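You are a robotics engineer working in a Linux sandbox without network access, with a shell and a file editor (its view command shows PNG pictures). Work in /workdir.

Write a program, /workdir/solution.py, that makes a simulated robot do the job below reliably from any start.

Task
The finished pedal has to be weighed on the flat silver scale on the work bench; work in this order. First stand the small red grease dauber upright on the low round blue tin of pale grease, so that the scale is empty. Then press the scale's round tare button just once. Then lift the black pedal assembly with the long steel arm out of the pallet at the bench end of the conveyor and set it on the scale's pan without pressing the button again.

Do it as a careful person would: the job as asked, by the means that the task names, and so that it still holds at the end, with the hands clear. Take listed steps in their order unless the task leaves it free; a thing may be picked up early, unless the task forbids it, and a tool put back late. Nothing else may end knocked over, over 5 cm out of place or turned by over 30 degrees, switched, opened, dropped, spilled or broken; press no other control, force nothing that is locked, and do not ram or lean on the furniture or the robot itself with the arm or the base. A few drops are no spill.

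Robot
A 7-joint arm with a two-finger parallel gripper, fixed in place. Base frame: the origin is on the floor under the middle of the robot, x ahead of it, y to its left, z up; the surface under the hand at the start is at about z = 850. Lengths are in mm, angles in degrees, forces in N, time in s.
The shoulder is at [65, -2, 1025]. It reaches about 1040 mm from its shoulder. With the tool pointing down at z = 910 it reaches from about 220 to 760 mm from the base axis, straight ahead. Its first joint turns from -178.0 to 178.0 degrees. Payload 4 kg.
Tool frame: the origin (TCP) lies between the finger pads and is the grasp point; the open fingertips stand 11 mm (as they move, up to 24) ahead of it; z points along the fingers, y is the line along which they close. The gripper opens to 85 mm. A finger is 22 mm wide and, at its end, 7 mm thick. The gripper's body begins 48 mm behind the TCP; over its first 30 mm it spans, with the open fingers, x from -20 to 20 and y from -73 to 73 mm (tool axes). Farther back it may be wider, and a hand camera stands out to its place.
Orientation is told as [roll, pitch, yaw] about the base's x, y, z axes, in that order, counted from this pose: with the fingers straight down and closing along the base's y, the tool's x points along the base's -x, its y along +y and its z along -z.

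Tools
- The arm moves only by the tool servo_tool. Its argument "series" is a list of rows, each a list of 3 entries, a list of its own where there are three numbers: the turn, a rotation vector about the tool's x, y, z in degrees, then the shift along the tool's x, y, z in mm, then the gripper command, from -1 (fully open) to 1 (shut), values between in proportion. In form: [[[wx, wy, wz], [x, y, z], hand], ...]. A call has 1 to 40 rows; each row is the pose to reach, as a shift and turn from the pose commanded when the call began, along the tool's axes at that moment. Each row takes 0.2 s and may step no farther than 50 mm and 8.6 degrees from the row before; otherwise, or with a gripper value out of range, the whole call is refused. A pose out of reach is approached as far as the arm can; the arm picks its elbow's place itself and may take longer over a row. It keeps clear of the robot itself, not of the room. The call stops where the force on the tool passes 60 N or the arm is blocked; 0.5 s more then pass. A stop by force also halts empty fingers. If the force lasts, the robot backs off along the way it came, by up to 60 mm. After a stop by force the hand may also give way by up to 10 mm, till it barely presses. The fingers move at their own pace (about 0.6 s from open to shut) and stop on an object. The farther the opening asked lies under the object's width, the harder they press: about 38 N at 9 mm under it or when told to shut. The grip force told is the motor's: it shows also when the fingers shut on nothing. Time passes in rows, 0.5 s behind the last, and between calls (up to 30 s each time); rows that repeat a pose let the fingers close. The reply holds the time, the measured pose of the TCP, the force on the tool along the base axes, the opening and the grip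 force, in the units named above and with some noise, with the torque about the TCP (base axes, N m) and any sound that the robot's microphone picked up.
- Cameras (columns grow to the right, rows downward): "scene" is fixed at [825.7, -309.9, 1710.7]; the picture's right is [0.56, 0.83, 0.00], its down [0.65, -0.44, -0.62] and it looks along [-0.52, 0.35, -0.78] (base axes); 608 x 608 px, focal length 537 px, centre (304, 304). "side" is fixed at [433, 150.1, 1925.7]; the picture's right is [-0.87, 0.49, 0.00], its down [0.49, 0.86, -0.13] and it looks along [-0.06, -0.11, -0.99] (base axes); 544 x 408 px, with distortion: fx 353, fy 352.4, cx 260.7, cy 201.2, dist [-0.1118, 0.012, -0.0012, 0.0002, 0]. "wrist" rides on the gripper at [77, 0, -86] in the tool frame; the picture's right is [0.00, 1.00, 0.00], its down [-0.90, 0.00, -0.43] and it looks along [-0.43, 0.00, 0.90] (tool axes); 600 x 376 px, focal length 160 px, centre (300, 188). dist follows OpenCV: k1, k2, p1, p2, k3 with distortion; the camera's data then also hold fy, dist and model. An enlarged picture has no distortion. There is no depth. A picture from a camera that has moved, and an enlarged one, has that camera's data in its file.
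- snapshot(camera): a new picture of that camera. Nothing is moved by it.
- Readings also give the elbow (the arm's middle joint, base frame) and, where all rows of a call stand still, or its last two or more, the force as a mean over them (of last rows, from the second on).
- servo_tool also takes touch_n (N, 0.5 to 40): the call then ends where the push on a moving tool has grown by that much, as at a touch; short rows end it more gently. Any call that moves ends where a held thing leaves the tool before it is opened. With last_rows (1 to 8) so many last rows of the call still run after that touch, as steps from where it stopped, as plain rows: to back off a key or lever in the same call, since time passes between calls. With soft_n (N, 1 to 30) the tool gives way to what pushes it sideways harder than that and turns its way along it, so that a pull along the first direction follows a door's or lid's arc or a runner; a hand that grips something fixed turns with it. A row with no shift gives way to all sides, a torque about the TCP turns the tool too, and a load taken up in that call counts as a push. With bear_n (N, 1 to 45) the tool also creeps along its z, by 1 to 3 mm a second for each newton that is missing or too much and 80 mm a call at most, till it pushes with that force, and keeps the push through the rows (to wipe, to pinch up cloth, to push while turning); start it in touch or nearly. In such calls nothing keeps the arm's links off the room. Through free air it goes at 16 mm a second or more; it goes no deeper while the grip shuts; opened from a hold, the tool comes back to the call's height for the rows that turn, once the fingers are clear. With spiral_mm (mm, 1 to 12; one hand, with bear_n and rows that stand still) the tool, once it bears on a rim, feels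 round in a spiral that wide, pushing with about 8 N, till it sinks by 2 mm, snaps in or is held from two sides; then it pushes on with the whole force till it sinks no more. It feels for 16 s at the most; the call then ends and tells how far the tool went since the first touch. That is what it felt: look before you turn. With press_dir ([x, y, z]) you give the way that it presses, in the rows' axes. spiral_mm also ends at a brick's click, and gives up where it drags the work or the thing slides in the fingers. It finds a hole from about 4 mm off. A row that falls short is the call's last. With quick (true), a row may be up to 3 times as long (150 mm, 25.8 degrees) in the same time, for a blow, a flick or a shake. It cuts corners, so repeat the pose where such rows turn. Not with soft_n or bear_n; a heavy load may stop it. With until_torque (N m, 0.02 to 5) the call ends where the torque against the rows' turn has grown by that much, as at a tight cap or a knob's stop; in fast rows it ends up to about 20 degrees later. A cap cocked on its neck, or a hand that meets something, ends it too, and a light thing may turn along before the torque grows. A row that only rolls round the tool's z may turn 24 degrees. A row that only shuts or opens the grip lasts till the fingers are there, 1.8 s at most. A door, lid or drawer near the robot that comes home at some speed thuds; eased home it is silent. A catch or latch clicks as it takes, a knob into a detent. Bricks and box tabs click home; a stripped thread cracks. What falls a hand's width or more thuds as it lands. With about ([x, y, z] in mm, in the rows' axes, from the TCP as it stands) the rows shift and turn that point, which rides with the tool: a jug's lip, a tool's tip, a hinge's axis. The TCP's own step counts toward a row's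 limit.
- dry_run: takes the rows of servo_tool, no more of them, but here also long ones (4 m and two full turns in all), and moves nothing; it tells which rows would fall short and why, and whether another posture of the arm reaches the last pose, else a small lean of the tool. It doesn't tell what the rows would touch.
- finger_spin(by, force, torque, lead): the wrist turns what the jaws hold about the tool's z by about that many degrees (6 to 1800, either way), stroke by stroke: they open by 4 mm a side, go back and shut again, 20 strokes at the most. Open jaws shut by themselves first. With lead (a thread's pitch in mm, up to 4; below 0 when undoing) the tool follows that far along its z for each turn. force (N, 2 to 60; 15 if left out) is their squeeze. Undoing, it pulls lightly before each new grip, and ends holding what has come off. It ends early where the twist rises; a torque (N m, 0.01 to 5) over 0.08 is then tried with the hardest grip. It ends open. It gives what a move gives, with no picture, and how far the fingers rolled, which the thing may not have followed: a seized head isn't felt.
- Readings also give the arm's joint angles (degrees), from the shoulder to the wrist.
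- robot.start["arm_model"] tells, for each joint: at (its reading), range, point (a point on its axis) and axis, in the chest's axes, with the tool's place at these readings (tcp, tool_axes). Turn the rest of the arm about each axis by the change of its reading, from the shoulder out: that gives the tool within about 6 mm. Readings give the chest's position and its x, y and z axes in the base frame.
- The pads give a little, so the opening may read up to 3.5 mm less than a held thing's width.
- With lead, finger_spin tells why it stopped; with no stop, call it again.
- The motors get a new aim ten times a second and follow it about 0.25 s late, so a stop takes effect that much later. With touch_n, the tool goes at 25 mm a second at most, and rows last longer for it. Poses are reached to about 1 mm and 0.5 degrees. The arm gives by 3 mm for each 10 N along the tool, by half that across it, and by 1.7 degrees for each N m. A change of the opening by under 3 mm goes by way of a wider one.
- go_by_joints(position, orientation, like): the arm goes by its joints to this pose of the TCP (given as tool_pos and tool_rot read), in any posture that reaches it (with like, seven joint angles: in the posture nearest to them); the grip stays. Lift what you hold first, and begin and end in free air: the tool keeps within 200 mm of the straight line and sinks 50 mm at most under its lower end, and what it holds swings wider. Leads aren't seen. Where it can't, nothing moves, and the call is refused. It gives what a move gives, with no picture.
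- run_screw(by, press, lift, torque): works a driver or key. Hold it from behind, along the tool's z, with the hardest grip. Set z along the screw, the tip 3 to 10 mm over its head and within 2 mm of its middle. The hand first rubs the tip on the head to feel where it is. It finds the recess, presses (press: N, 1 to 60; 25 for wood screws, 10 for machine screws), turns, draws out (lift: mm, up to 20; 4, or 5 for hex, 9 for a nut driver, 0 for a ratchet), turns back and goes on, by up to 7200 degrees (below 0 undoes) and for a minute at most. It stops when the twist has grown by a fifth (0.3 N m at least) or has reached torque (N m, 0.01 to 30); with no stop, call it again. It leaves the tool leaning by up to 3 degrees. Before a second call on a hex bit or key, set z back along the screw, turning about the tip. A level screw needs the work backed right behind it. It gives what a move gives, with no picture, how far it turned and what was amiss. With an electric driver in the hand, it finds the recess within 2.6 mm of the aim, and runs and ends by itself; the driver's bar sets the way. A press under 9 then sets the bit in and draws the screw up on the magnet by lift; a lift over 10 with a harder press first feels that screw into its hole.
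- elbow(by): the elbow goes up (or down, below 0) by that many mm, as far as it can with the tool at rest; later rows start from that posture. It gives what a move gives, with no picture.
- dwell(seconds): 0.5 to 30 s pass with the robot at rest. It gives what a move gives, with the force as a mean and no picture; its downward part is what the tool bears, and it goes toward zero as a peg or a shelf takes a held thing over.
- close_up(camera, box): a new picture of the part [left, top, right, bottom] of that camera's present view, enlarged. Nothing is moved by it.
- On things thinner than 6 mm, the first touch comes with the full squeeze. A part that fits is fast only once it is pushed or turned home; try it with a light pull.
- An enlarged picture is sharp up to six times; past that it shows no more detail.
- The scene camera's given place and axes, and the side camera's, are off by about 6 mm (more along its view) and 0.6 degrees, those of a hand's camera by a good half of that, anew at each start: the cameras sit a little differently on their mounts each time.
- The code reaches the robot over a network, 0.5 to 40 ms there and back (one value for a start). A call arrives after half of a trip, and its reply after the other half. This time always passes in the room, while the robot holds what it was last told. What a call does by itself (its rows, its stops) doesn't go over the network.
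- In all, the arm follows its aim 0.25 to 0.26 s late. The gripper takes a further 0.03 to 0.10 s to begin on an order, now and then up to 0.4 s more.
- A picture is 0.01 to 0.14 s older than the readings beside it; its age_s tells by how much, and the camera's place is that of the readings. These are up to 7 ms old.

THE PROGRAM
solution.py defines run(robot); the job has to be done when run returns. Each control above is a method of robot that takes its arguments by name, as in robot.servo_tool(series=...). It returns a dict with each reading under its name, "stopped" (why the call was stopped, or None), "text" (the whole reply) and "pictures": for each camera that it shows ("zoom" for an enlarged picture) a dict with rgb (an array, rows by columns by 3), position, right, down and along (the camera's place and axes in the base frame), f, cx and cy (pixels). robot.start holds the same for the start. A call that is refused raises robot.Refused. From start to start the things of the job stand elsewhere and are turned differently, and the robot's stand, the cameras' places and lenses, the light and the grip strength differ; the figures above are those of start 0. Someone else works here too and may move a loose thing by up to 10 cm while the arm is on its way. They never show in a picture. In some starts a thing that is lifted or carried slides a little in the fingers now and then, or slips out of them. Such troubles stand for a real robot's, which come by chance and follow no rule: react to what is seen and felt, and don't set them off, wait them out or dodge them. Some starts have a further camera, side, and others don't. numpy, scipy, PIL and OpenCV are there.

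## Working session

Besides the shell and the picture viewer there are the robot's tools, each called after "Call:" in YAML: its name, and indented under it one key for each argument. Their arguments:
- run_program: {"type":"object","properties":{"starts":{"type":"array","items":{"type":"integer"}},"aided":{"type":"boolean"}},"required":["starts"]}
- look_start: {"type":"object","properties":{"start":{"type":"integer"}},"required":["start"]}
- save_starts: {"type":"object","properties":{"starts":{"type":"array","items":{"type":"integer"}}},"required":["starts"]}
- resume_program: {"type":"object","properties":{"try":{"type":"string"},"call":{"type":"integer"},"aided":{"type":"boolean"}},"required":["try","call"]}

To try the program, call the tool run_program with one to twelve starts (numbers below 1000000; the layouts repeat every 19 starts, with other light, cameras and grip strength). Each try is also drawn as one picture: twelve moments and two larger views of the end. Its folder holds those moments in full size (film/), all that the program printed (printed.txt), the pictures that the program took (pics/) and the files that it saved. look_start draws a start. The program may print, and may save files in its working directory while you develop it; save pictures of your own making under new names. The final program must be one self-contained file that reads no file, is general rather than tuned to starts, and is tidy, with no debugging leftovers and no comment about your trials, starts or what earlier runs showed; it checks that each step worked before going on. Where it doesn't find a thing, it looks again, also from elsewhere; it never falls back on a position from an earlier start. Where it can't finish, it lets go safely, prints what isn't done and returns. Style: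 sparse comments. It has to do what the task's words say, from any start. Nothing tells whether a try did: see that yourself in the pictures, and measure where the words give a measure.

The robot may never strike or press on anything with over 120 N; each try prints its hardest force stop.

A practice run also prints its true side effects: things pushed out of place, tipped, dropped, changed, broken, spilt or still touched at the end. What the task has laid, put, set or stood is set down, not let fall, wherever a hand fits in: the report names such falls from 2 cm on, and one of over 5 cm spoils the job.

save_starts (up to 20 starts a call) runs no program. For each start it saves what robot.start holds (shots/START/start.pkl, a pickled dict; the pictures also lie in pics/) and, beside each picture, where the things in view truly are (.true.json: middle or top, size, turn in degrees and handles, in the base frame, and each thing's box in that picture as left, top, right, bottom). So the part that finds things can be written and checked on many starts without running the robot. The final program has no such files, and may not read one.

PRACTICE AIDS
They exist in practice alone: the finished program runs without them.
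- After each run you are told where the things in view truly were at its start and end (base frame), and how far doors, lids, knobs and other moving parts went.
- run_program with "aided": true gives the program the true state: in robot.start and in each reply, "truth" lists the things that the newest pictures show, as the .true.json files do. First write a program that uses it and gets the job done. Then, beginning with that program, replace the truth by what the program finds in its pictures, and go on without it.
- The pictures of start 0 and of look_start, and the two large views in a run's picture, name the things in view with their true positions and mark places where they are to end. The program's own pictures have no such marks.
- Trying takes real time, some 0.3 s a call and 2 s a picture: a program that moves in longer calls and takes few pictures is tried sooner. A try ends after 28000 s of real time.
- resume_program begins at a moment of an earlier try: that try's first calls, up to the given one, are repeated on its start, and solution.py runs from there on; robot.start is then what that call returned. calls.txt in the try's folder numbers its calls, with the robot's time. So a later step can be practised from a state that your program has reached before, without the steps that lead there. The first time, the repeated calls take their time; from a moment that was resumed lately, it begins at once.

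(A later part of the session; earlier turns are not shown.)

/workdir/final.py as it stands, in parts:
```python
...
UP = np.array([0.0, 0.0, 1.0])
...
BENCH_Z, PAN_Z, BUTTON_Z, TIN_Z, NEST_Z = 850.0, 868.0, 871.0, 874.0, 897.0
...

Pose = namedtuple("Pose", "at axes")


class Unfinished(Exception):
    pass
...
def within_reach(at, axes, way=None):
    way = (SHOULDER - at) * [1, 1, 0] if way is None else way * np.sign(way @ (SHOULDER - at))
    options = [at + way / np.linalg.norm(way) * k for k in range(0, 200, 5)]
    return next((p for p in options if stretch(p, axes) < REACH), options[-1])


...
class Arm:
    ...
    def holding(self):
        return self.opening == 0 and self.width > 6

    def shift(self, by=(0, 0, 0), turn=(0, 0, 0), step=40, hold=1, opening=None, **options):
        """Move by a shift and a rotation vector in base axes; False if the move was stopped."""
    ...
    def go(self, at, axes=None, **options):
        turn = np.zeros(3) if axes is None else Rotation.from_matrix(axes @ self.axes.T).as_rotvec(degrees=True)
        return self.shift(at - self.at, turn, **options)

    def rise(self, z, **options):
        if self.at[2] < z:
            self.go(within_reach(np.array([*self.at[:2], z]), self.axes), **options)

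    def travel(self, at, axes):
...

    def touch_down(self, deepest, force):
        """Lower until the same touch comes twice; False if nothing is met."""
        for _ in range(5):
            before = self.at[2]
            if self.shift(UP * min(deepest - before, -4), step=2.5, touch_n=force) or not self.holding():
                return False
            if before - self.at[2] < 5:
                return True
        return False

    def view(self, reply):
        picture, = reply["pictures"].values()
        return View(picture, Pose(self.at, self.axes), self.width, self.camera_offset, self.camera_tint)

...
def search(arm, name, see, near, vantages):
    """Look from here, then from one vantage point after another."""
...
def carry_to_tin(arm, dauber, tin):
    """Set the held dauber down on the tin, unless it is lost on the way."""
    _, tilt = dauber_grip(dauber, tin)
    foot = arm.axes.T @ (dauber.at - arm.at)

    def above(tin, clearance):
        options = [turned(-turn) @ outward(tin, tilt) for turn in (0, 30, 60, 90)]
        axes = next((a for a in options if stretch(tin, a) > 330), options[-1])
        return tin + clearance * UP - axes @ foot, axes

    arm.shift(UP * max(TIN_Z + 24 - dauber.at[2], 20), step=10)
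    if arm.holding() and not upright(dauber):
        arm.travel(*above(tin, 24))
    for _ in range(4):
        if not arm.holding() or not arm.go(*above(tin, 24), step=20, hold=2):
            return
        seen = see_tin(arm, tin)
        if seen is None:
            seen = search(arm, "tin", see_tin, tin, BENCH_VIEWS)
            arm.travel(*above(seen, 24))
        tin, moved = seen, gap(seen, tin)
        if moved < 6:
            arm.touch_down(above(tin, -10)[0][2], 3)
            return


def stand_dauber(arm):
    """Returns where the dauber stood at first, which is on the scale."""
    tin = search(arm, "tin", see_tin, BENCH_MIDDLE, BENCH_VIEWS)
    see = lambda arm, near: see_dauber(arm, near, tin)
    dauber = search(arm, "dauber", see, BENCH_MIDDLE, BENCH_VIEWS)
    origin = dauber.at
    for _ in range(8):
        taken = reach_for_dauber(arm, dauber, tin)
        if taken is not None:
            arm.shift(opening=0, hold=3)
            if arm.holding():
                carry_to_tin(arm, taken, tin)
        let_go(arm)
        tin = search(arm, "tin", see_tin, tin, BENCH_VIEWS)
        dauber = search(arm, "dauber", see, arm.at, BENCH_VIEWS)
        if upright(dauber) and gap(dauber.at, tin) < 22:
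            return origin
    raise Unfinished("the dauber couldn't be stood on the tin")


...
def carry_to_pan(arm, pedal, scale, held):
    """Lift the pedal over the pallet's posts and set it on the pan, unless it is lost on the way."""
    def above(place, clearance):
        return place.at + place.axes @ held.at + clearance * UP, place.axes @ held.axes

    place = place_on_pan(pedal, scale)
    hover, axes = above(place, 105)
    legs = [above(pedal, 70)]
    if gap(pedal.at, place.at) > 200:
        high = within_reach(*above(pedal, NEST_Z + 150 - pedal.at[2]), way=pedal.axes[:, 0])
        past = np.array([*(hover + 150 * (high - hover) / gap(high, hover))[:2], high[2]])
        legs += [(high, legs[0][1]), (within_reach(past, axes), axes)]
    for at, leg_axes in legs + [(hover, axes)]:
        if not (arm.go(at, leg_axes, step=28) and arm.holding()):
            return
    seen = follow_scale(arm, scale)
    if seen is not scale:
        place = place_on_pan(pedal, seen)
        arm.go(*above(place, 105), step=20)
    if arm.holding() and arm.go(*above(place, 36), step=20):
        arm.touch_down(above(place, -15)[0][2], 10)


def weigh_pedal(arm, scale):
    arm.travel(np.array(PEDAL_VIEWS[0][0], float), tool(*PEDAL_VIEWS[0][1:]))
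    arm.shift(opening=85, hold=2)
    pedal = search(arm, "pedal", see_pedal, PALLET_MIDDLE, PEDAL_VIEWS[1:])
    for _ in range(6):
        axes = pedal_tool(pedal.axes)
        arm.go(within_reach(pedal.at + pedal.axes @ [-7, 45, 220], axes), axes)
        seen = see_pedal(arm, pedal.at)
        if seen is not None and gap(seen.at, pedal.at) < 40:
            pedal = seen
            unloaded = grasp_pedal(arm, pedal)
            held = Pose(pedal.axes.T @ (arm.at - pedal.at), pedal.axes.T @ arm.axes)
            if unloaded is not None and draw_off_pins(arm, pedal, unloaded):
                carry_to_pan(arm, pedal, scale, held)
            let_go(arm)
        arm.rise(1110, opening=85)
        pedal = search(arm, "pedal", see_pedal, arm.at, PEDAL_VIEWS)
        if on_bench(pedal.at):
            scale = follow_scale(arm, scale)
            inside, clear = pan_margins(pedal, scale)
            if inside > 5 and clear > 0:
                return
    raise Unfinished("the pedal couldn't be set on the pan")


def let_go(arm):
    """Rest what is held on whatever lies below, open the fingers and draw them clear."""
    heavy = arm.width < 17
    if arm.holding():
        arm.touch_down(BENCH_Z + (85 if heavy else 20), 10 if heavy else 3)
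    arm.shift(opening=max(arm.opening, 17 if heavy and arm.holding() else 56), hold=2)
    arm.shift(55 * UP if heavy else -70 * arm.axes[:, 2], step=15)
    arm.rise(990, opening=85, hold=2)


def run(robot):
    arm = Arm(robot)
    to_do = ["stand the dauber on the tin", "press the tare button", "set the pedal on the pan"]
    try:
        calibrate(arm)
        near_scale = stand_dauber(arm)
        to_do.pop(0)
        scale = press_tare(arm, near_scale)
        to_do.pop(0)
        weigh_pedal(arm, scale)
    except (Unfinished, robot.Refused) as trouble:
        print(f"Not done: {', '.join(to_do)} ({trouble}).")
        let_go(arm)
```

```bash
cd /workdir && cut -c1-175 runs/021_start19/log.txt
```

```text
rise<travel 1.2 [ 411.3  205.3 1139.6] [ 0.3 -0.9  0.7] [-0.03, 0.0, 0.02] 85.0 
travel<calibrate 4.6 [ 340.1  450.5 1149.8] [-0.2  0.6  0.1] [0.01, -0.01, 0.0] 85.0 
CAL [-0.  -0.3  2.3] [109.  100.4  90.6]
       best see_tin 1.0
       best see_tin 1.0
    see_tin 4 [291.5 403.8 874. ]  ERR [ 0.5 -0.2] 0.2s
       best fit_dauber 0.98
    see_dauber 6 [490.9 379.  868. ] yaw 0.0 up 1.00 ERR [ 0.9 -0. ] 0.2s
reach_for_dauber<stand_dauber 7.2 [ 493.7  380.6 1034.8] [0.3 0.8 0.5] [-0.01, -0.03, -0.03] 56.0 
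       best fit_dauber 0.98
    see_dauber 8 [490.2 379.2 868. ] yaw 0.0 up 1.00 ERR [0.2 0.2] 0.2s
reach_for_dauber<stand_dauber 9.1 [488.5 378.3 972.4] [ 0.6 -0.2 -0.4] [0.02, 0.0, -0.03] 56.4 
       best fit_dauber 0.98
    see_dauber 10 [490.6 379.2 868. ] yaw 0.0 up 1.00 ERR [0.6 0.2] 0.2s
reach_for_dauber<stand_dauber 10.8 [490.7 378.7 922.4] [ 0.3  0.5 -0.5] [-0.02, 0.03, -0.02] 56.2 
       best fit_dauber 0.97
    see_dauber 12 [491.  379.3 868. ] yaw 0.0 up 1.00 ERR [1.  0.3] 0.2s
stand_dauber 12.7 [490.7 378.8 922.7] [ 0.3  0.2 -0.1] [0.04, -0.02, 0.0] 22.0  REL [ -0.7   0.2 -19.7] 0
carry_to_tin<stand_dauber 14.0 [490.1 379.4 951.9] [ 0.  -0.4 -0.7] [0.04, 0.0, 0.0] 22.0  REL [ -1.1  -0.4 -19.9] 0
carry_to_tin<stand_dauber 17.1 [290.3 403.8 953.6] [ 0.1  0.2 -0.5] [-0.06, 0.01, 0.02] 22.0  REL [ -0.3  -0.8 -19.6] 0
       best see_tin 0.81
       best see_tin 0.82
    see_tin 14 [291.5 403.8 874. ]  ERR [ 0.5 -0.2] 0.2s
touch_down<carry_to_tin 20.3 [291.5 402.5 928.9] [ 0.6 -0.4 -0.2] [0.03, -0.02, 0.0] 22.0 ['stopped in row 12: the force on the tool changed'] REL [ -0.5  -0.5 -19.9] 0
touch_down<carry_to_tin 21.2 [291.4 402.5 928.9] [ 0.9 -0.4  1.6] [0.02, 0.03, 0.01] 22.0 ['stopped in row 2: the force on the tool changed '] REL [ -0.4  -0.5 -19.9] 0
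touch_down<let_go 22.2 [291.5 402.5 928.9] [-0.2  0.3  0.8] [0.01, -0.01, -0.03] 22.0 ['stopped in row 2: the force on the tool changed '] REL [ -0.5  -0.5 -19.9] 0
let_go<stand_dauber 23.8 [291.5 402.5 928.9] [-0.   0.   0.2] [0.03, -0.04, 0.06] 56.2 
let_go<stand_dauber 25.5 [291.8 403.  997.9] [ 0.1 -0.1 -0.7] [0.01, 0.01, 0.0] 56.2 
       best see_tin 0.9
       best see_tin 0.93
    see_tin 16 [291.5 404.  874. ]  ERR [0.5 0. ] 0.2s
       best fit_dauber 0.91
    see_dauber 18 [291.6 402.7 874. ] yaw 0.0 up 1.00 ERR [0.6 0.7] 0.1s
press_tare 27.8 [ 492.6  379.8 1009.6] [ 0.3  1.  -0.1] [0.01, -0.01, -0.03] 84.9 
       best see_scale 0.51
    see_scale 20 [394.3 432.2 871. ] yaw 2.0 up 1.00 ERR [-0.7 -0.8] 0.4s
press_tare 29.5 [391.6 432.1 984.8] [ 0.1 -0.4  0.4] [0.0, -0.02, 0.05] 84.9 
       best see_scale 1.01
    see_scale 22 [394.3 432.9 871. ] yaw 0.0 up 1.00 ERR [-0.7 -0.1] 0.5s
press_tare 31.5 [396.4 433.1 928.9] [ 0.3 -0.  -0.6] [0.02, 0.02, -0.01] 0.1 
press_tare 32.8 [393.7 433.2 906.5] [ 0.   0.4 -0.8] [-0.02, 0.03, -0.01] 0.1 
press_tare 36.4 [393.5 432.8 892.7] [-0.2 -0.2  1.5] [0.0, 0.02, 0.04] 0.1 ['heard: click', 'stopped in row 15: the force on the tool changed']
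press_tare 37.9 [393.8 434.  961.2] [ 0.4 -0.4  1.1] [-0.04, 0.05, -0.02] 0.1 
rise<travel 39.6 [ 393.   431.7 1140.8] [ 0.5 -0.5 -0.1] [-0.01, -0.05, -0.02] 0.1 
travel<weigh_pedal 44.0 [ 540.  -100.1 1169.6] [-0.5  1.5  0.1] [-0.03, 0.0, 0.02] 0.1 
weigh_pedal 45.7 [ 540.  -100.1 1169.6] [-0.   0.2 -0.2] [-0.01, -0.01, -0.01] 85.0 
       best see_pedal 0.83
    see_pedal 23 [ 577.3 -199.3  897. ] yaw 0.2 up 1.00 ERR [ 2.3 -1.3] 0.8s
weigh_pedal 47.8 [ 570.3 -154.  1117.3] [ 0.4  0.1 -0.2] [-0.01, -0.01, -0.02] 85.0 
       best see_pedal 0.86
    see_pedal 24 [ 576.9 -197.6  897. ] yaw 0.2 up 1.00 ERR [1.9 0.4] 0.8s
grasp_pedal<weigh_pedal 50.1 [ 568.4 -131.1 1050.5] [ 0.1  0.4 -0.7] [0.0, -0.01, -0.01] 35.6 
grasp_pedal<weigh_pedal 52.6 [ 570.9 -132.1 1009.6] [0.4 0.7 0.3] [-0.01, 0.03, -0.02] 35.6 
grasp_pedal<weigh_pedal 55.2 [ 568.1 -132.2 1009.3] [-0.7  0.3  0.1] [0.01, 0.21, 0.04] 12.1  REL [  6.9 -65.8 -54.3] 0
grasp_pedal<weigh_pedal 56.3 [ 568.2 -131.9 1010. ] [-0.  -0.2 -0.5] [0.02, -0.02, -0.01] 15.6  REL [  6.8 -66.1 -55. ] 0
grasp_pedal<weigh_pedal 58.8 [ 568.  -146.2  989.9] [-0.8  0.1 -0.4] [0.02, -0.01, 0.02] 15.6  REL [  7.  -51.8 -34.9] 0
grasp_pedal<weigh_pedal 61.1 [ 567.9 -146.5  989.7] [ 0.  -0.6  0.1] [0.12, 0.09, 0.13] 12.1  REL [  7.1 -51.5 -34.7] 0
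draw_off_pins<weigh_pedal 63.0 [ 569.2 -146.4  992. ] [  0.6  -0.4 -14.3] [-0.11, -0.15, 0.04] 12.1  REL [  5.8 -51.6 -35. ] 1
draw_off_pins<weigh_pedal 64.3 [ 569.6 -146.4  996.3] [ -0.1  -2.5 -14.9] [-0.13, -0.12, 0.01] 12.1  REL [  6.4 -51.6 -35.3] 1
draw_off_pins<weigh_pedal 65.7 [ 569.2 -146.9  999.4] [ -0.2  -0.4 -14.6] [-0.09, -0.18, -0.02] 12.1  REL [  6.8 -51.1 -35.4] 1
draw_off_pins<weigh_pedal 67.0 [ 569.1 -147.3 1004. ] [  0.1   0.5 -14.5] [-0.02, -0.16, 0.01] 12.1  REL [  5.9 -51.7 -35. ] 1
draw_off_pins<weigh_pedal 69.1 [ 567.7 -147.9 1013.2] [  0.2   0.1 -14.5] [-0.05, -0.18, -0.02] 12.1  REL [  6.3 -51.1 -35.2] 1
carry_to_pan<weigh_pedal 70.3 [ 568.6 -147.4 1059.9] [  0.4   0.7 -14.2] [0.0, -0.16, 0.01] 12.1  REL [  6.4 -51.6 -34.9] 0
carry_to_pan<weigh_pedal 71.6 [ 558.7 -146.2 1139.9] [  0.3  -0.6 -15.3] [-0.02, -0.2, 0.0] 12.1  REL [  7.3 -50.8 -34.9] 1
carry_to_pan<weigh_pedal 75.9 [ 474.7  212.9 1139.5] [  0.6  -0.3 -14. ] [-0.04, -0.17, 0.0] 12.1  REL [  7.3 -50.9 -34.5] 1
carry_to_pan<weigh_pedal 77.8 [ 441.3  360.  1065. ] [  0.2   0.6 -13.6] [-0.04, -0.19, 0.0] 12.1  REL [  6.7 -51.  -35. ] 0
       best follow_scale 0.32
carry_to_pan<weigh_pedal 79.4 [440.5 358.7 996.7] [  0.8  -0.2 -13.7] [-0.03, -0.21, 0.01] 12.1  REL [  6.5 -51.7 -34.7] 0
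touch_down<carry_to_pan 83.4 [439.9 358.1 960.7] [ 0.4 -0.9 -9. ] [-0.14, -0.03, 0.11] 12.1 ['stopped in row 18: the force on the tool changed'] REL [  6.1 -52.1 -34.7] 0
touch_down<carry_to_pan 84.7 [439.4 357.9 961. ] [  0.1  -1.5 -11.2] [-0.01, -0.01, 0.07] 12.1 ['stopped in row 4: the force on the tool changed '] REL [  6.6 -51.9 -35. ] 0
touch_down<let_go 86.0 [439.6 357.8 961. ] [ -0.5  -0.7 -11.6] [-0.04, -0.04, 0.03] 12.1 ['stopped in row 4: the force on the tool changed '] REL [  6.4 -51.8 -35. ] 0
let_go<weigh_pedal 87.3 [440.1 358.6 961.1] [-0.2 -0.1 -1.7] [-0.03, -0.02, -0.03] 16.7  REL [  7.9 -51.6 -35.1] 0
let_go<weigh_pedal 88.8 [ 439.7  358.4 1016.5] [ 0.  -0.7  0.2] [-0.03, 0.02, 0.02] 16.7  REL [  8.3 -51.4 -90.5] 0
rise<weigh_pedal 90.9 [ 440.4  357.9 1109.7] [ 0.1  0.3 -1.1] [0.01, 0.02, -0.02] 85.4 
       best see_pedal 0.82
    see_pedal 27 [449.6 301.9 868. ] yaw 0.3 up 1.00 ERR [ 1.6 -5.1] 0.7s
       best follow_scale 0.76
```

```bash
cd /workdir && python - <<'E'
s=open('final.py').read()
def rep(a,b,n=1):
    global s
    assert s.count(a)>=1,a
    s=s.replace(a,b)
rep('''Pose = namedtuple("Pose", "at axes")
''','''Pose = namedtuple("Pose", "at axes")
Release = namedtuple("Release", "touch deepest opening")
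DAUBER_RELEASE, PEDAL_RELEASE = Release(3, BENCH_Z + 20, 56), Release(10, BENCH_Z + 80, 17)
''')
rep('''    def rise(self, z, **options):
        if self.at[2] < z:
            self.go(within_reach(np.array([*self.at[:2], z]), self.axes), **options)
''','''    def rise(self, z):
        above = np.array([*self.at[:2], max(z, self.at[2])])
        self.go(within_reach(above, self.axes), opening=0 if self.holding() else 85, hold=3)
''')
a=s.index('    def touch_down'); b=s.index('    def view(')
s=s[:a]+'''    def let_go(self, release):
        """Lower what is held until the same touch comes twice, then open and draw the fingers clear."""
        for _ in range(6):
            before = self.at[2]
            if self.holding():
                self.shift(UP * min(release.deepest - before, -4), step=2.5, touch_n=release.touch)
            if before - self.at[2] < 5:
                break
        self.shift(opening=max(self.opening, release.opening), hold=2)
        self.shift(65 * UP, step=15)

'''+s[b:]
a=s.index('def let_go(arm)'); b=s.index('def run(')
s=s[:a]+s[b:]
rep('''        if moved < 6:
            arm.touch_down(above(tin, -10)[0][2], 3)
            return
''','''        if moved < 6:
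            return
''')
rep('"""Set the held dauber down on the tin, unless it is lost on the way."""','"""Bring the held dauber upright over the tin, unless it is lost on the way."""')
rep('''        let_go(arm)
        tin =''','''        arm.let_go(DAUBER_RELEASE)
        tin =''')
rep('''    if arm.holding() and arm.go(*above(place, 36), step=20):
        arm.touch_down(above(place, -15)[0][2], 10)
''','''    arm.go(*above(place, 36), step=20)
''')
rep("and set it on the pan, unless","and bring it low over the pan, unless")
rep('''            let_go(arm)
        arm.rise(1110, opening=85)''','''            arm.let_go(PEDAL_RELEASE)
        arm.rise(1110)''')
rep('''    arm.shift(opening=85, hold=2)
    pedal = search''','''    pedal = search''')
rep('''        let_go(arm)
''','''        arm.let_go(PEDAL_RELEASE if len(to_do) == 1 else DAUBER_RELEASE)
''')
open('final.py','w').write(s)
E
cat final.py harness.py > solution.py
cat > rs.py <<'E'
import sys,glob,re
for d in sorted(glob.glob(f'runs/{sys.argv[1]}_*')):
    L=open(d+'/log.txt').read().split('\n')
    print('==',d,open(d+'/printed.txt').read().strip()[:200])
    o=[];prev=None
    for i,l in enumerate(L):
        w=l.split()
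        if not w: continue
        if w[0]=='CAL': o.append(l[:l.index(']')+1])
        elif w[0].startswith('see_'):
            sc=L[i-1].split()[-1] if 'best' in L[i-1] else ''
            m=re.search(r'ERR \[(.*?)\]',l)
            e=','.join('%.0f'%float(x) for x in m.group(1).split()) if m else 'NONE' if 'None' in l else '?'
            o.append(f"{w[0][4]}{sc}({e})")
        elif w[0]=='best' and w[1]=='follow_scale': o.append('f'+w[2])
        elif w[0]!='best':
            if re.search('left the|blocked|out of|thud|passed|crack',l): o.append('\n  !!'+l[:170]+'\n')
            m=re.search(r'REL \[(.*?)\] (\S+)',l)
            if m and w[0].startswith(('draw','carry')):
                r=[float(x) for x in m.group(1).split()]
                if prev and prev[0]==('tin' in w[0]) and max(abs(a-b) for a,b in zip(r,prev[1]))>2.5: o.append(f"[slide {w[0][:9]} t={w[1]} {[round(x) for x in r]} tilt {m.group(2)}]")
                prev=('tin' in w[0],r)
    print(' '.join(o), 'draws',sum(l.startswith('draw') for l in L))
E
```

```text
(no output)
```

Call:
run_program:
  starts: [31,33,34,36,25,14,21,35]
  aided: true

```text
start 31: the program ran to its end; ended at 105 s after 90 calls; force stops 0; side effects: none; picture: runs/022_start31/film.png
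truly, at the start (base frame, mm): grease dauber middle [627.0, 471.0, 903.0], turned 44.0 degrees; grease tin middle [187.0, 327.0, 862.0], turned -16.0 degrees; parts scale tare button middle [552.0, 516.0, 869.0], slid to -0.0 (shut 0.0, open 2.0); pedal assembly middle [625.0, -148.0, 955.0], turned 180.0 degrees; parts scale pan top [607.0, 412.0, 868.0], turned 180.0 degrees; parts bin middle [130.0, 490.0, 885.0], turned 180.0 degrees; cap screw middle [165.0, 491.0, 859.0], turned -12.0 degrees; cap screw middle [119.0, 471.0, 859.0], turned 98.0 degrees; cap screw middle [132.0, 514.0, 859.0], turned 112.0 degrees; cap screw middle [143.0, 529.0, 859.0], turned -70.0 degrees; line direction switch middle [-25.0, 500.0, 947.0], turned to -40.0 degrees (shut -40.0, open 40.0); cap screw middle [148.0, 553.0, 859.0], turned -82.0 degrees; cap screw middle [96.0, 533.0, 859.0], turned 4.0 degrees; pivot bush middle [166.0, 678.0, 864.0], turned 139.0 degrees; parts bin middle [130.0, 690.0, 885.0], turned 180.0 degrees; ram switch middle [-120.0, 500.0, 947.0], turned to -40.0 degrees (shut -40.0, open 40.0)
truly, at the end (base frame, mm): grease dauber middle [186.0, 324.0, 909.0], turned 37.0 degrees; grease tin middle [187.0, 327.0, 862.0], turned -16.0 degrees; parts scale tare button middle [552.0, 516.0, 869.0], slid to -0.0 (shut 0.0, open 2.0); pedal assembly middle [594.0, 386.0, 926.0], turned -179.0 degrees; parts scale pan top [607.0, 412.0, 868.0], turned 180.0 degrees; pedal arm middle [539.0, 517.0, 963.0], turned to -0.0 degrees (shut 0.0, open 13.0); parts scale middle [607.0, 430.0, 859.0], turned 180.0 degrees; black block middle [557.0, 47.0, 918.0], turned 180.0 degrees
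truly, parts that move: parts scale tare button slides from 0 (shut) to 2 (open) mm: -0 at the start, -0 to 1.5 on the way, -0 at the end; line direction switch turns from -40 (shut) to 40 (open) degrees: -40 at the start, -40 to -40 on the way, -40 at the end; ram switch turns from -40 (shut) to 40 (open) degrees: -40 at the start, -40 to -40 on the way, -40 at the end; pedal arm turns from 0 (shut) to 13 (open) degrees: -0 at the start, -0 to -0 on the way, -0 at the end

start 33: the program ran to its end; ended at 94 s after 74 calls; force stops 0; side effects: none; picture: runs/022_start33/film.png
truly, at the start (base frame, mm): grease dauber middle [354.0, 619.0, 903.0], turned -42.0 degrees; grease tin middle [171.0, 470.0, 862.0], turned 72.0 degrees; parts scale tare button middle [345.0, 717.0, 869.0], slid to -0.0 (shut 0.0, open 2.0); pedal assembly middle [525.0, -98.0, 955.0], turned 180.0 degrees; parts scale pan top [400.0, 613.0, 868.0], turned 180.0 degrees; parts bin middle [30.0, 540.0, 885.0], turned -180.0 degrees; cap screw middle [65.0, 541.0, 859.0], turned -12.0 degrees; cap screw middle [19.0, 521.0, 859.0], turned 98.0 degrees; cap screw middle [31.0, 564.0, 859.0], turned 112.0 degrees; cap screw middle [42.0, 579.0, 859.0], turned -70.0 degrees; line direction switch middle [-125.0, 550.0, 947.0], turned to -40.0 degrees (shut -40.0, open 40.0); cap screw middle [47.0, 603.0, 859.0], turned -82.0 degrees; cap screw middle [-4.0, 583.0, 859.0], turned 4.0 degrees
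truly, at the end (base frame, mm): grease dauber middle [169.0, 469.0, 909.0], turned -28.0 degrees; grease tin middle [171.0, 470.0, 862.0], turned 72.0 degrees; parts scale tare button middle [345.0, 717.0, 869.0], slid to -0.0 (shut 0.0, open 2.0); pedal assembly middle [382.0, 577.0, 926.0], turned -179.0 degrees; parts scale pan top [400.0, 613.0, 868.0], turned 180.0 degrees; pedal arm middle [327.0, 708.0, 963.0], turned to -0.0 degrees (shut 0.0, open 13.0); parts scale middle [400.0, 631.0, 859.0], turned 180.0 degrees; pivot bush middle [66.0, 728.0, 864.0], turned 139.0 degrees; cap screw middle [65.0, 541.0, 859.0], turned -12.0 degrees; cap screw middle [47.0, 603.0, 859.0], turned -82.0 degrees; cap screw middle [42.0, 579.0, 859.0], turned -70.0 degrees; parts bin middle [30.0, 540.0, 885.0], turned -180.0 degrees; parts bin middle [30.0, 740.0, 885.0], turned 180.0 degrees; cap screw middle [31.0, 564.0, 859.0], turned 112.0 degrees; pivot bush middle [58.0, 798.0, 863.0], turned 180.0 degrees; pivot bush middle [42.0, 772.0, 863.0], turned -140.0 degrees
truly, parts that move: parts scale tare button slides from 0 (shut) to 2 (open) mm: -0 at the start, -0 to 1.7 on the way, -0 at the end; line direction switch turns from -40 (shut) to 40 (open) degrees: -40 at the start, -40 to -40 on the way, -40 at the end; pedal arm turns from 0 (shut) to 13 (open) degrees: -0 at the start, -0 to -0 on the way, -0 at the end

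start 34: the program ran to its end; ended at 95 s after 71 calls; force stops 0; side effects: none; picture: runs/022_start34/film.png
truly, at the start (base frame, mm): grease dauber middle [496.0, 574.0, 903.0], turned 34.0 degrees; grease tin middle [292.0, 715.0, 862.0], turned 17.0 degrees; parts scale tare button middle [445.0, 619.0, 869.0], slid to -0.0 (shut 0.0, open 2.0); pedal assembly middle [625.0, -148.0, 955.0], turned 180.0 degrees; parts scale pan top [500.0, 515.0, 868.0], turned 180.0 degrees; line direction switch middle [-25.0, 500.0, 947.0], turned to -40.0 degrees (shut -40.0, open 40.0); ram switch middle [-120.0, 500.0, 947.0], turned to -40.0 degrees (shut -40.0, open 40.0); far belt button middle [-25.0, 585.0, 943.0], slid to -0.0 (shut 0.0, open 4.0); parts bin middle [130.0, 490.0, 885.0], turned 180.0 degrees; cap screw middle [119.0, 471.0, 859.0], turned 98.0 degrees; near belt button middle [-120.0, 585.0, 943.0], slid to -0.0 (shut 0.0, open 4.0); cap screw middle [132.0, 514.0, 859.0], turned 112.0 degrees; cap screw middle [96.0, 533.0, 859.0], turned 4.0 degrees; cap screw middle [165.0, 491.0, 859.0], turned -12.0 degrees; cap screw middle [143.0, 529.0, 859.0], turned -70.0 degrees; cap screw middle [148.0, 553.0, 859.0], turned -82.0 degrees
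truly, at the end (base frame, mm): grease dauber middle [294.0, 716.0, 909.0], turned 56.0 degrees; grease tin middle [292.0, 715.0, 862.0], turned 17.0 degrees; parts scale tare button middle [445.0, 619.0, 869.0], slid to -0.0 (shut 0.0, open 2.0); pedal assembly middle [495.0, 494.0, 926.0], turned -179.0 degrees; parts scale pan top [500.0, 515.0, 868.0], turned 180.0 degrees; pedal arm middle [441.0, 626.0, 963.0], turned to -0.0 degrees (shut 0.0, open 13.0); parts scale middle [500.0, 533.0, 859.0], turned 180.0 degrees; cap screw middle [165.0, 491.0, 859.0], turned -12.0 degrees; cap screw middle [148.0, 553.0, 859.0], turned -82.0 degrees; cap screw middle [143.0, 529.0, 859.0], turned -70.0 degrees; pivot bush middle [166.0, 678.0, 864.0], turned 139.0 degrees; parts bin middle [130.0, 490.0, 885.0], turned 180.0 degrees; cap screw middle [132.0, 514.0, 859.0], turned 112.0 degrees; parts bin middle [130.0, 690.0, 885.0], turned 180.0 degrees; cap screw middle [119.0, 471.0, 859.0], turned 98.0 degrees
truly, parts that move: parts scale tare button slides from 0 (shut) to 2 (open) mm: -0 at the start, -0 to 1.5 on the way, -0 at the end; line direction switch turns from -40 (shut) to 40 (open) degrees: -40 at the start, -40 to -40 on the way, -40 at the end; ram switch turns from -40 (shut) to 40 (open) degrees: -40 at the start, -40 to -40 on the way, -40 at the end; far belt button slides from 0 (shut) to 4 (open) mm: -0 at the start, -0 to -0 on the way, -0 at the end; near belt button slides from 0 (shut) to 4 (open) mm: -0 at the start, -0 to -0 on the way, -0 at the end; line start button slides from 0 (shut) to 4 (open) mm: -0 at the start, -0 to -0 on the way, -0 at the end; pedal arm turns from 0 (shut) to 13 (open) degrees: -0 at the start, -0 to -0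 on the way, -0 at the end

start 36: the program ran to its end; ended at 263 s after 190 calls; force stops 0; side effects: dauber tipped; picture: runs/022_start36/film.png
truly, at the start (base frame, mm): grease dauber middle [650.0, 289.0, 903.0], turned 27.0 degrees; grease tin middle [232.0, 290.0, 862.0], turned -8.0 degrees; parts scale tare button middle [552.0, 466.0, 869.0], slid to -0.0 (shut 0.0, open 2.0); pedal assembly middle [575.0, -198.0, 955.0], turned 180.0 degrees; parts scale pan top [607.0, 362.0, 868.0], turned 180.0 degrees; pedal arm middle [522.0, -66.0, 992.0], turned to -0.0 degrees (shut 0.0, open 13.0); black block middle [507.0, -3.0, 918.0], turned 180.0 degrees; fixture pallet middle [585.0, -100.0, 921.0], turned 180.0 degrees; parts scale middle [607.0, 380.0, 859.0], turned 180.0 degrees
truly, at the end (base frame, mm): grease dauber middle [360.0, 244.0, 865.0], turned 144.0 degrees; grease tin middle [232.0, 290.0, 862.0], turned -8.0 degrees; parts scale tare button middle [552.0, 466.0, 869.0], slid to -0.0 (shut 0.0, open 2.0); pedal assembly middle [575.0, -198.0, 955.0], turned 180.0 degrees; parts scale pan top [607.0, 362.0, 868.0], turned 180.0 degrees; cap screw middle [115.0, 441.0, 859.0], turned -12.0 degrees; parts bin middle [80.0, 440.0, 885.0], turned 180.0 degrees; cap screw middle [98.0, 503.0, 859.0], turned -82.0 degrees; cap screw middle [93.0, 479.0, 859.0], turned -70.0 degrees; cap screw middle [82.0, 464.0, 859.0], turned 112.0 degrees; cap screw middle [69.0, 421.0, 859.0], turned 98.0 degrees; parts scale middle [607.0, 380.0, 859.0], turned 180.0 degrees; pivot bush middle [116.0, 628.0, 864.0], turned 139.0 degrees
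truly, parts that move: parts scale tare button slides from 0 (shut) to 2 (open) mm: -0 at the start, -0 to -0 on the way, -0 at the end; pedal arm turns from 0 (shut) to 13 (open) degrees: -0 at the start, -0 to -0 on the way, -0 at the end; line direction switch turns from -40 (shut) to 40 (open) degrees: -40 at the start, -40 to -40 on the way, -40 at the end
Not done: stand the dauber on the tin, press the tare button, set the pedal on the pan (the dauber couldn't be stood on the tin).

start 25: the program ran to its end; ended at 99 s after 78 calls; force stops 0; side effects: none; picture: runs/022_start25/film.png
truly, at the start (base frame, mm): grease dauber middle [560.0, 490.0, 903.0], turned -26.0 degrees; grease tin middle [321.0, 481.0, 862.0], turned -88.0 degrees; parts scale tare button middle [520.0, 516.0, 869.0], slid to -0.0 (shut 0.0, open 2.0); pedal assembly middle [575.0, -148.0, 955.0], turned 180.0 degrees; parts scale pan top [575.0, 412.0, 868.0], turned 180.0 degrees; pedal arm middle [522.0, -16.0, 992.0], turned to -0.0 degrees (shut 0.0, open 13.0); black block middle [507.0, 47.0, 918.0], turned 180.0 degrees; fixture pallet middle [585.0, -50.0, 921.0], turned 180.0 degrees
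truly, at the end (base frame, mm): grease dauber middle [320.0, 481.0, 909.0], turned -9.0 degrees; grease tin middle [321.0, 481.0, 862.0], turned -88.0 degrees; parts scale tare button middle [520.0, 516.0, 869.0], slid to -0.0 (shut 0.0, open 2.0); pedal assembly middle [575.0, 391.0, 926.0], turned -179.0 degrees; parts scale pan top [575.0, 412.0, 868.0], turned 180.0 degrees; pedal arm middle [520.0, 522.0, 963.0], turned to -0.0 degrees (shut 0.0, open 13.0); parts scale middle [575.0, 430.0, 859.0], turned 180.0 degrees; black block middle [507.0, 47.0, 918.0], turned 180.0 degrees
truly, parts that move: parts scale tare button slides from 0 (shut) to 2 (open) mm: -0 at the start, -0 to 1.5 on the way, -0 at the end; pedal arm turns from 0 (shut) to 13 (open) degrees: -0 at the start, -0 to -0 on the way, -0 at the end

start 14: the program ran to its end; ended at 91 s after 70 calls; force stops 0; side effects: none; picture: runs/022_start14/film.png
truly, at the start (base frame, mm): grease dauber middle [354.0, 619.0, 903.0], turned -42.0 degrees; grease tin middle [171.0, 470.0, 862.0], turned 72.0 degrees; parts scale tare button middle [345.0, 717.0, 869.0], slid to -0.0 (shut 0.0, open 2.0); pedal assembly middle [525.0, -98.0, 955.0], turned 180.0 degrees; parts scale pan top [400.0, 613.0, 868.0], turned 180.0 degrees; parts bin middle [30.0, 540.0, 885.0], turned 180.0 degrees; line direction switch middle [-125.0, 550.0, 947.0], turned to -40.0 degrees (shut -40.0, open 40.0); cap screw middle [19.0, 521.0, 859.0], turned 98.0 degrees; cap screw middle [65.0, 541.0, 859.0], turned -12.0 degrees; cap screw middle [32.0, 564.0, 859.0], turned 112.0 degrees; cap screw middle [43.0, 579.0, 859.0], turned -70.0 degrees; cap screw middle [-4.0, 583.0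, 859.0], turned 4.0 degrees; cap screw middle [48.0, 603.0, 859.0], turned -82.0 degrees; far belt button middle [-125.0, 635.0, 943.0], slid to -0.0 (shut 0.0, open 4.0); ram switch middle [-220.0, 550.0, 947.0], turned to -40.0 degrees (shut -40.0, open 40.0); near belt button middle [-220.0, 635.0, 943.0], slid to -0.0 (shut 0.0, open 4.0)
truly, at the end (base frame, mm): grease dauber middle [169.0, 467.0, 909.0], turned -29.0 degrees; grease tin middle [171.0, 470.0, 862.0], turned 72.0 degrees; parts scale tare button middle [345.0, 717.0, 869.0], slid to -0.0 (shut 0.0, open 2.0); pedal assembly middle [383.0, 578.0, 926.0], turned -179.0 degrees; parts scale pan top [400.0, 613.0, 868.0], turned 180.0 degrees; pedal arm middle [328.0, 709.0, 963.0], turned to -0.0 degrees (shut 0.0, open 13.0); parts scale middle [400.0, 631.0, 859.0], turned 180.0 degrees; pivot bush middle [66.0, 728.0, 864.0], turned 139.0 degrees; cap screw middle [48.0, 603.0, 859.0], turned -82.0 degrees; cap screw middle [43.0, 579.0, 859.0], turned -70.0 degrees; parts bin middle [30.0, 540.0, 885.0], turned 180.0 degrees; parts bin middle [30.0, 740.0, 885.0], turned 180.0 degrees; cap screw middle [32.0, 564.0, 859.0], turned 112.0 degrees; pivot bush middle [58.0, 798.0, 863.0], turned 180.0 degrees; pivot bush middle [42.0, 772.0, 863.0], turned -140.0 degrees; pivot bush middle [11.0, 726.0, 864.0], turned -56.0 degrees
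truly, parts that move: parts scale tare button slides from 0 (shut) to 2 (open) mm: -0 at the start, -0 to 2 on the way, -0 at the end; line direction switch turns from -40 (shut) to 40 (open) degrees: -40 at the start, -40 to -40 on the way, -40 at the end; far belt button slides from 0 (shut) to 4 (open) mm: -0 at the start, -0 to -0 on the way, -0 at the end; ram switch turns from -40 (shut) to 40 (open) degrees: -40 at the start, -40 to -40 on the way, -40 at the end; near belt button slides from 0 (shut) to 4 (open) mm: -0 at the start, -0 to -0 on the way, -0 at the end; pedal arm turns from 0 (shut) to 13 (open) degrees: -0 at the start, -0 to -0 on the way, -0 at the end

start 21: the program ran to its end; ended at 101 s after 79 calls; force stops 0; side effects: none; picture: runs/022_start21/film.png
truly, at the start (base frame, mm): grease dauber middle [430.0, 470.0, 903.0], turned 155.0 degrees; grease tin middle [175.0, 419.0, 862.0], turned 109.0 degrees; parts scale tare button middle [345.0, 638.0, 869.0], slid to -0.0 (shut 0.0, open 2.0); pedal assembly middle [525.0, -98.0, 955.0], turned 180.0 degrees; parts scale pan top [400.0, 534.0, 868.0], turned -180.0 degrees; parts bin middle [30.0, 540.0, 885.0], turned -180.0 degrees; cap screw middle [19.0, 521.0, 859.0], turned 98.0 degrees; line direction switch middle [-125.0, 550.0, 947.0], turned to -40.0 degrees (shut -40.0, open 40.0); cap screw middle [65.0, 541.0, 859.0], turned -12.0 degrees; cap screw middle [31.0, 564.0, 859.0], turned 112.0 degrees; cap screw middle [42.0, 579.0, 859.0], turned -70.0 degrees; cap screw middle [47.0, 603.0, 859.0], turned -82.0 degrees; cap screw middle [-4.0, 583.0, 859.0], turned 4.0 degrees; far belt button middle [-125.0, 635.0, 943.0], slid to -0.0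 (shut 0.0, open 4.0); ram switch middle [-220.0, 550.0, 947.0], turned to -40.0 degrees (shut -40.0, open 40.0)
truly, at the end (base frame, mm): grease dauber middle [171.0, 416.0, 909.0], turned 179.0 degrees; grease tin middle [175.0, 419.0, 862.0], turned 109.0 degrees; parts scale tare button middle [345.0, 638.0, 869.0], slid to -0.0 (shut 0.0, open 2.0); pedal assembly middle [397.0, 513.0, 926.0], turned -180.0 degrees; parts scale pan top [400.0, 534.0, 868.0], turned 180.0 degrees; pedal arm middle [343.0, 645.0, 963.0], turned to -0.0 degrees (shut 0.0, open 13.0); parts scale middle [400.0, 552.0, 859.0], turned 180.0 degrees; parts bin middle [30.0, 540.0, 885.0], turned -180.0 degrees
truly, parts that move: parts scale tare button slides from 0 (shut) to 2 (open) mm: -0 at the start, -0 to 1.4 on the way, -0 at the end; line direction switch turns from -40 (shut) to 40 (open) degrees: -40 at the start, -40 to -40 on the way, -40 at the end; far belt button slides from 0 (shut) to 4 (open) mm: -0 at the start, -0 to -0 on the way, -0 at the end; ram switch turns from -40 (shut) to 40 (open) degrees: -40 at the start, -40 to -40 on the way, -40 at the end; pedal arm turns from 0 (shut) to 13 (open) degrees: -0 at the start, -0 to -0 on the way, -0 at the end; line start button slides from 0 (shut) to 4 (open) mm: -0 at the start, -0 to -0 on the way, -0 at the end

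start 35: the program ran to its end; ended at 104 s after 88 calls; force stops 0; side effects: none; picture: runs/022_start35/film.png
truly, at the start (base frame, mm): grease dauber middle [467.0, 493.0, 903.0], turned -152.0 degrees; grease tin middle [288.0, 451.0, 862.0], turned -148.0 degrees; parts scale tare button middle [395.0, 619.0, 869.0], slid to -0.0 (shut 0.0, open 2.0); pedal assembly middle [575.0, -148.0, 955.0], turned 180.0 degrees; parts scale pan top [450.0, 515.0, 868.0], turned 180.0 degrees; pedal arm middle [522.0, -16.0, 992.0], turned to -0.0 degrees (shut 0.0, open 13.0); black block middle [507.0, 47.0, 918.0], turned 180.0 degrees; fixture pallet middle [585.0, -50.0, 921.0], turned 180.0 degrees
truly, at the end (base frame, mm): grease dauber middle [287.0, 451.0, 909.0], turned -150.0 degrees; grease tin middle [288.0, 451.0, 862.0], turned -148.0 degrees; parts scale tare button middle [395.0, 619.0, 869.0], slid to -0.0 (shut 0.0, open 2.0); pedal assembly middle [452.0, 494.0, 926.0], turned -180.0 degrees; pedal arm middle [399.0, 626.0, 963.0], turned to -0.0 degrees (shut 0.0, open 13.0); parts scale middle [450.0, 533.0, 859.0], turned 180.0 degrees; cap screw middle [98.0, 553.0, 859.0], turned -82.0 degrees; cap screw middle [93.0, 529.0, 859.0], turned -70.0 degrees; pivot bush middle [116.0, 678.0, 864.0], turned 139.0 degrees; parts bin middle [80.0, 490.0, 885.0], turned 180.0 degrees; cap screw middle [82.0, 514.0, 859.0], turned 112.0 degrees
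truly, parts that move: parts scale tare button slides from 0 (shut) to 2 (open) mm: -0 at the start, -0 to 1.3 on the way, -0 at the end; pedal arm turns from 0 (shut) to 13 (open) degrees: -0 at the start, -0 to -0 on the way, -0 at the end
```

```bash
cd /workdir && python rs.py 022
```

```text
== runs/022_start14 
CAL [  2.   -2.  -10.9] t1.0(-1,-2) d0.95(-1,-1) d0.98(1,-1) d0.98(1,-0) d0.97(1,-0) t0.86(2,0) t0.93(2,-1) d0.93(1,-0) s1.01(-1,-3) s0.71(-1,-2) p0.78(1,-1) p0.91(2,0) f0.37 p0.93(2,-2) f0.57 draws 4
== runs/022_start21 
CAL [3.9 1.8 0.5] t0.29(NONE) t1.0(-3,-0) d0.98(-1,1) d0.98(-1,-0) d0.97(0,0) d0.96(2,0) t0.83(0,-0) t0.88(0,-0) d0.9(-0,0) s0.83(-2,-1) s0.77(-2,-1) p0.79(2,-0) p0.82(2,0) [slide carry_to_ t=79.3 [7, -53, -41] tilt 1] f0.3 p0.86(2,1) f0.85 draws 5
== runs/022_start25 
CAL [ 3.3  0.8 -1.8] t0.58(NONE) t0.51(NONE) t0.76(-1,0) d0.98(0,-1) d0.97(1,-0) d0.97(0,-0) d0.94(1,-0) t0.84(1,0) t0.93(1,0) d0.95(0,-0) s0.91(-1,-1) s0.5(-1,-1) p0.87(1,-1) p0.85(1,-2) f0.41 p0.8(2,-15) f0.63 draws 5
== runs/022_start31 
CAL [ 4.6  3.1 -0.4] t0.99(0,-0) d0.96(4,-1) d0.98(0,-0) d0.98(-1,-0) t0.0(NONE) t0.99(-0,-0) d0.96(2,-1) d0.98(-0,-0) d0.97(-1,-0) d0.88(0,-0) t0.86(1,-0) t0.93(1,-0) d0.95(1,0) s0.64(-0,-1) s0.4(-1,-1) p0.85(2,-0) p0.84(2,-2) f0.03 s0.13(NONE) p0.79(2,-20) f0.85 draws 5
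== runs/022_start33 
CAL [-1.1  0.8 -0.1] t1.0(-3,-1) d0.96(-1,-0) d0.97(0,-1) d0.97(1,-1) d0.95(1,-1) [slide carry_to_ t=16.8 [0, 0, -23] tilt 0] t0.87(2,0) t0.93(0,-1) d0.95(1,-0) s0.94(-0,-2) s0.67(-1,-2) p0.75(-0,0) p0.82(-0,1) [slide carry_to_ t=71.3 [7, -53, -38] tilt 1] f0.02 s0.21(NONE) p0.86(-1,-2) f0.54 draws 5
== runs/022_start34 
CAL [ 4.5 -4.2 -4.9] t1.0(1,1) d0.98(2,-1) d0.98(1,-0) d0.98(0,-0) d0.95(1,0) [slide carry_to_ t=18.8 [0, 1, -23] tilt 0] t0.85(1,0) t0.93(1,0) d0.93(1,-0) s1.06(-0,-1) s0.63(-1,-1) p0.87(1,-1) p0.9(1,-3) [slide carry_to_ t=79.3 [8, -50, -42] tilt 1] [slide carry_to_ t=82.2 [8, -50, -48] tilt 0] f0.38 p0.86(1,-2) f0.56 draws 5
== runs/022_start35 
CAL [ 7.2 -0.1 -7.3] t1.0(0,-1) d0.98(1,-0) d0.98(0,-0) d(NONE) t0.78(-1,-0) d(NONE) d0.98(0,1) d0.98(-0,0) d0.98(-0,0) d0.96(-0,1) t0.84(1,-0) t0.93(1,0) d0.92(1,0) s0.9(0,-1) s0.69(-1,-1) p0.81(3,-1) p0.83(2,-1) f0.19 s0.13(NONE) p0.87(0,-3) f0.36 draws 4
== runs/022_start36 Not done: stand the dauber on the tin, press the tare button, set the pedal on the pan (the dauber couldn't be stood on the tin).
CAL [-0.2 -2.9 -0.1] t1.0(1,-1) d(NONE) d(NONE) d0.99(3,-1) d0.98(1,-0) d0.98(0,-0) d0.85(11,-0) 
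  !!carry_to_tin<stand_dauber 29.2 [366.9 285.8 953. ] [ 0.8 -0.6 -0.5] [0.03, 0.04, -0.01] 0.0 ['stopped in row 17: the held thing left the tool;']
 t0.85(-0,0) d0.95(31,17) 
  !!travel<reach_for_dauber 47.1 [ 270.5  192.9 1054.5] [-0.4 -0.3 -0.3] [0.0, -0.05, -0.01] 85.2 ['out of reach, approached as far as the arm can: ']
 d0.96(29,16) 
  !!reach_for_dauber<stand_dauber 49.9 [ 271.8  193.8 1051.6] [-0.1 -1.  -0.2] [0.0, -0.02, 0.02] 44.4 ['out of reach, approached as far as the arm can: ']
 d0.96(29,16) 
  !!reach_for_dauber<stand_dauber 52.4 [ 273.4  195.6 1049.5] [ 0.  -0.2  0.4] [-0.01, 0.02, 0.01] 44.4 ['out of reach, approached as far as the arm can: ']
 d0.96(29,16) 
  !!reach_for_dauber<stand_dauber 55.0 [ 275.7  197.1 1047.4] [ 0.  -0.4  0.1] [0.02, 0.01, 0.02] 44.4 ['out of reach, approached as far as the arm can: ']
 t0.0(NONE) t1.0(0,-0) d0.95(32,16) 
  !!travel<reach_for_dauber 80.8 [ 270.7  190.6 1053.6] [ 0.4  0.4 -0.2] [0.0, -0.03, 0.0] 85.5 ['out of reach, approached as far as the arm can: ']
 d0.96(28,16) 
  !!reach_for_dauber<stand_dauber 82.7 [ 272.7  191.1 1051.9] [1.1 0.1 0.3] [-0.01, 0.03, 0.0] 43.9 ['out of reach, approached as far as the arm can: ']
 d0.95(29,16) 
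  !!reach_for_dauber<stand_dauber 84.6 [ 275.1  194.1 1048.8] [-0.3  0.1  0.5] [0.02, -0.02, 0.0] 43.9 ['out of reach, approached as far as the arm can: ']
 d0.96(29,16) 
  !!reach_for_dauber<stand_dauber 86.5 [ 276.6  195.6 1046.5] [ 0.1  0.1 -0.1] [-0.03, 0.01, 0.03] 43.9 ['out of reach, approached as far as the arm can: ']
 t0.0(NONE) t1.0(0,-0) d0.95(32,16) 
  !!travel<reach_for_dauber 111.4 [ 270.1  191.1 1053.8] [0.1 0.4 0.1] [0.02, -0.03, -0.01] 85.3 ['out of reach, approached as far as the arm can: ']
 d0.96(28,16) 
  !!reach_for_dauber<stand_dauber 113.8 [ 270.3  191.4 1052. ] [-0.2  0.4  0.9] [-0.02, 0.02, 0.03] 44.7 ['out of reach, approached as far as the arm can: ']
 d0.96(28,16) 
  !!reach_for_dauber<stand_dauber 115.6 [ 271.8  194.1 1049.6] [ 0.   1.  -0.8] [-0.01, 0.01, 0.0] 44.7 ['out of reach, approached as far as the arm can: ']
 d0.96(28,16) 
  !!reach_for_dauber<stand_dauber 117.3 [ 272.9  194.4 1047.5] [ 0.2 -0.4  0.6] [0.0, -0.02, 0.0] 44.7 ['out of reach, approached as far as the arm can: ']
 t0.0(NONE) t1.0(0,-0) d0.95(32,16) 
  !!travel<reach_for_dauber 142.7 [ 270.4  194.  1052.4] [-0.1 -0.7  1.2] [0.0, 0.0, 0.02] 85.3 ['out of reach, approached as far as the arm can: ']
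 d0.95(28,16) 
  !!reach_for_dauber<stand_dauber 145.3 [ 271.9  195.  1049.8] [-1.6  0.1  0. ] [0.02, -0.02, 0.0] 44.2 ['out of reach, approached as far as the arm can: ']
 d0.95(29,16) 
  !!reach_for_dauber<stand_dauber 147.3 [ 273.2  196.1 1047.9] [-0.9 -0.7 -0.2] [0.01, 0.0, 0.01] 44.2 ['out of reach, approached as far as the arm can: ']
 d0.95(29,16) 
  !!reach_for_dauber<stand_dauber 149.2 [ 276.7  198.  1045.1] [0.3 0.8 0.5] [0.01, 0.0, -0.01] 44.2 ['out of reach, approached as far as the arm can: ']
 t0.0(NONE) t1.0(0,-0) d0.95(32,17) 
  !!travel<reach_for_dauber 176.0 [ 272.8  192.6 1052.9] [ 0.3 -0.3 -0.1] [-0.03, -0.01, -0.01] 85.0 ['out of reach, approached as far as the arm can: ']
 d0.96(29,16) 
  !!reach_for_dauber<stand_dauber 178.0 [ 273.8  193.4 1050.4] [ 0.1  0.5 -0.7] [0.01, -0.01, 0.02] 43.8 ['out of reach, approached as far as the arm can: ']
 d0.96(29,16) 
  !!reach_for_dauber<stand_dauber 180.3 [ 275.8  194.7 1049.2] [-0.6  1.1  0.1] [0.01, 0.01, -0.01] 43.8 ['out of reach, approached as far as the arm can: ']
 d0.96(28,16) 
  !!reach_for_dauber<stand_dauber 182.2 [ 278.7  196.9 1045.6] [ 0.  -1.   0.7] [0.02, -0.01, 0.0] 43.8 ['out of reach, approached as far as the arm can: ']
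 t0.0(NONE) t1.0(2,-0) d0.95(32,16) 
  !!travel<reach_for_dauber 206.7 [ 273.8  190.8 1054.3] [ 0.6  0.3 -0.3] [-0.03, -0.04, 0.01] 85.1 ['out of reach, approached as far as the arm can: ']
 d0.96(28,16) 
  !!reach_for_dauber<stand_dauber 209.2 [ 274.2  191.6 1053.5] [ 0.8 -0.7  1. ] [0.03, 0.01, 0.0] 44.4 ['out of reach, approached as far as the arm can: ']
 d0.95(28,16) 
  !!reach_for_dauber<stand_dauber 211.6 [ 275.2  193.3 1049.9] [-0.1  0.3  0.1] [0.02, 0.02, 0.03] 44.4 ['out of reach, approached as far as the arm can: ']
 d0.96(28,16) 
  !!reach_for_dauber<stand_dauber 213.5 [ 276.2  194.7 1047.9] [-0.1 -0.7  0.7] [-0.02, 0.0, -0.01] 44.4 ['out of reach, approached as far as the arm can: ']
 t0.0(NONE) t1.0(2,-0) d0.95(32,16) 
  !!travel<reach_for_dauber 238.2 [ 270.6  190.4 1053.9] [-0.7 -0.2 -0.4] [0.02, -0.01, 0.01] 85.0 ['out of reach, approached as far as the arm can: ']
 d0.96(28,16) 
  !!reach_for_dauber<stand_dauber 240.8 [ 271.5  192.9 1050.7] [ 0.9 -0.5  0.5] [0.0, -0.01, 0.01] 44.1 ['out of reach, approached as far as the arm can: ']
 d0.96(28,16) 
  !!reach_for_dauber<stand_dauber 242.8 [ 273.7  195.5 1047.6] [ 0.3 -0.2  0.2] [0.02, 0.01, -0.01] 44.1 ['out of reach, approached as far as the arm can: ']
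 d0.95(28,16) 
  !!reach_for_dauber<stand_dauber 244.9 [ 275.4  197.7 1044.5] [ 1.2 -0.2  0.4] [-0.02, 0.01, -0.02] 44.1 ['out of reach, approached as far as the arm can: ']
 t0.0(NONE) t1.0(0,-0) d0.95(32,16) 
  !!let_go 262.5 [ 338.   448.3 1201.1] [ 0.5 -0.1  0. ] [0.01, 0.02, 0.02] 85.2 ['out of reach, approached as far as the arm can: ']
 draws 0
```

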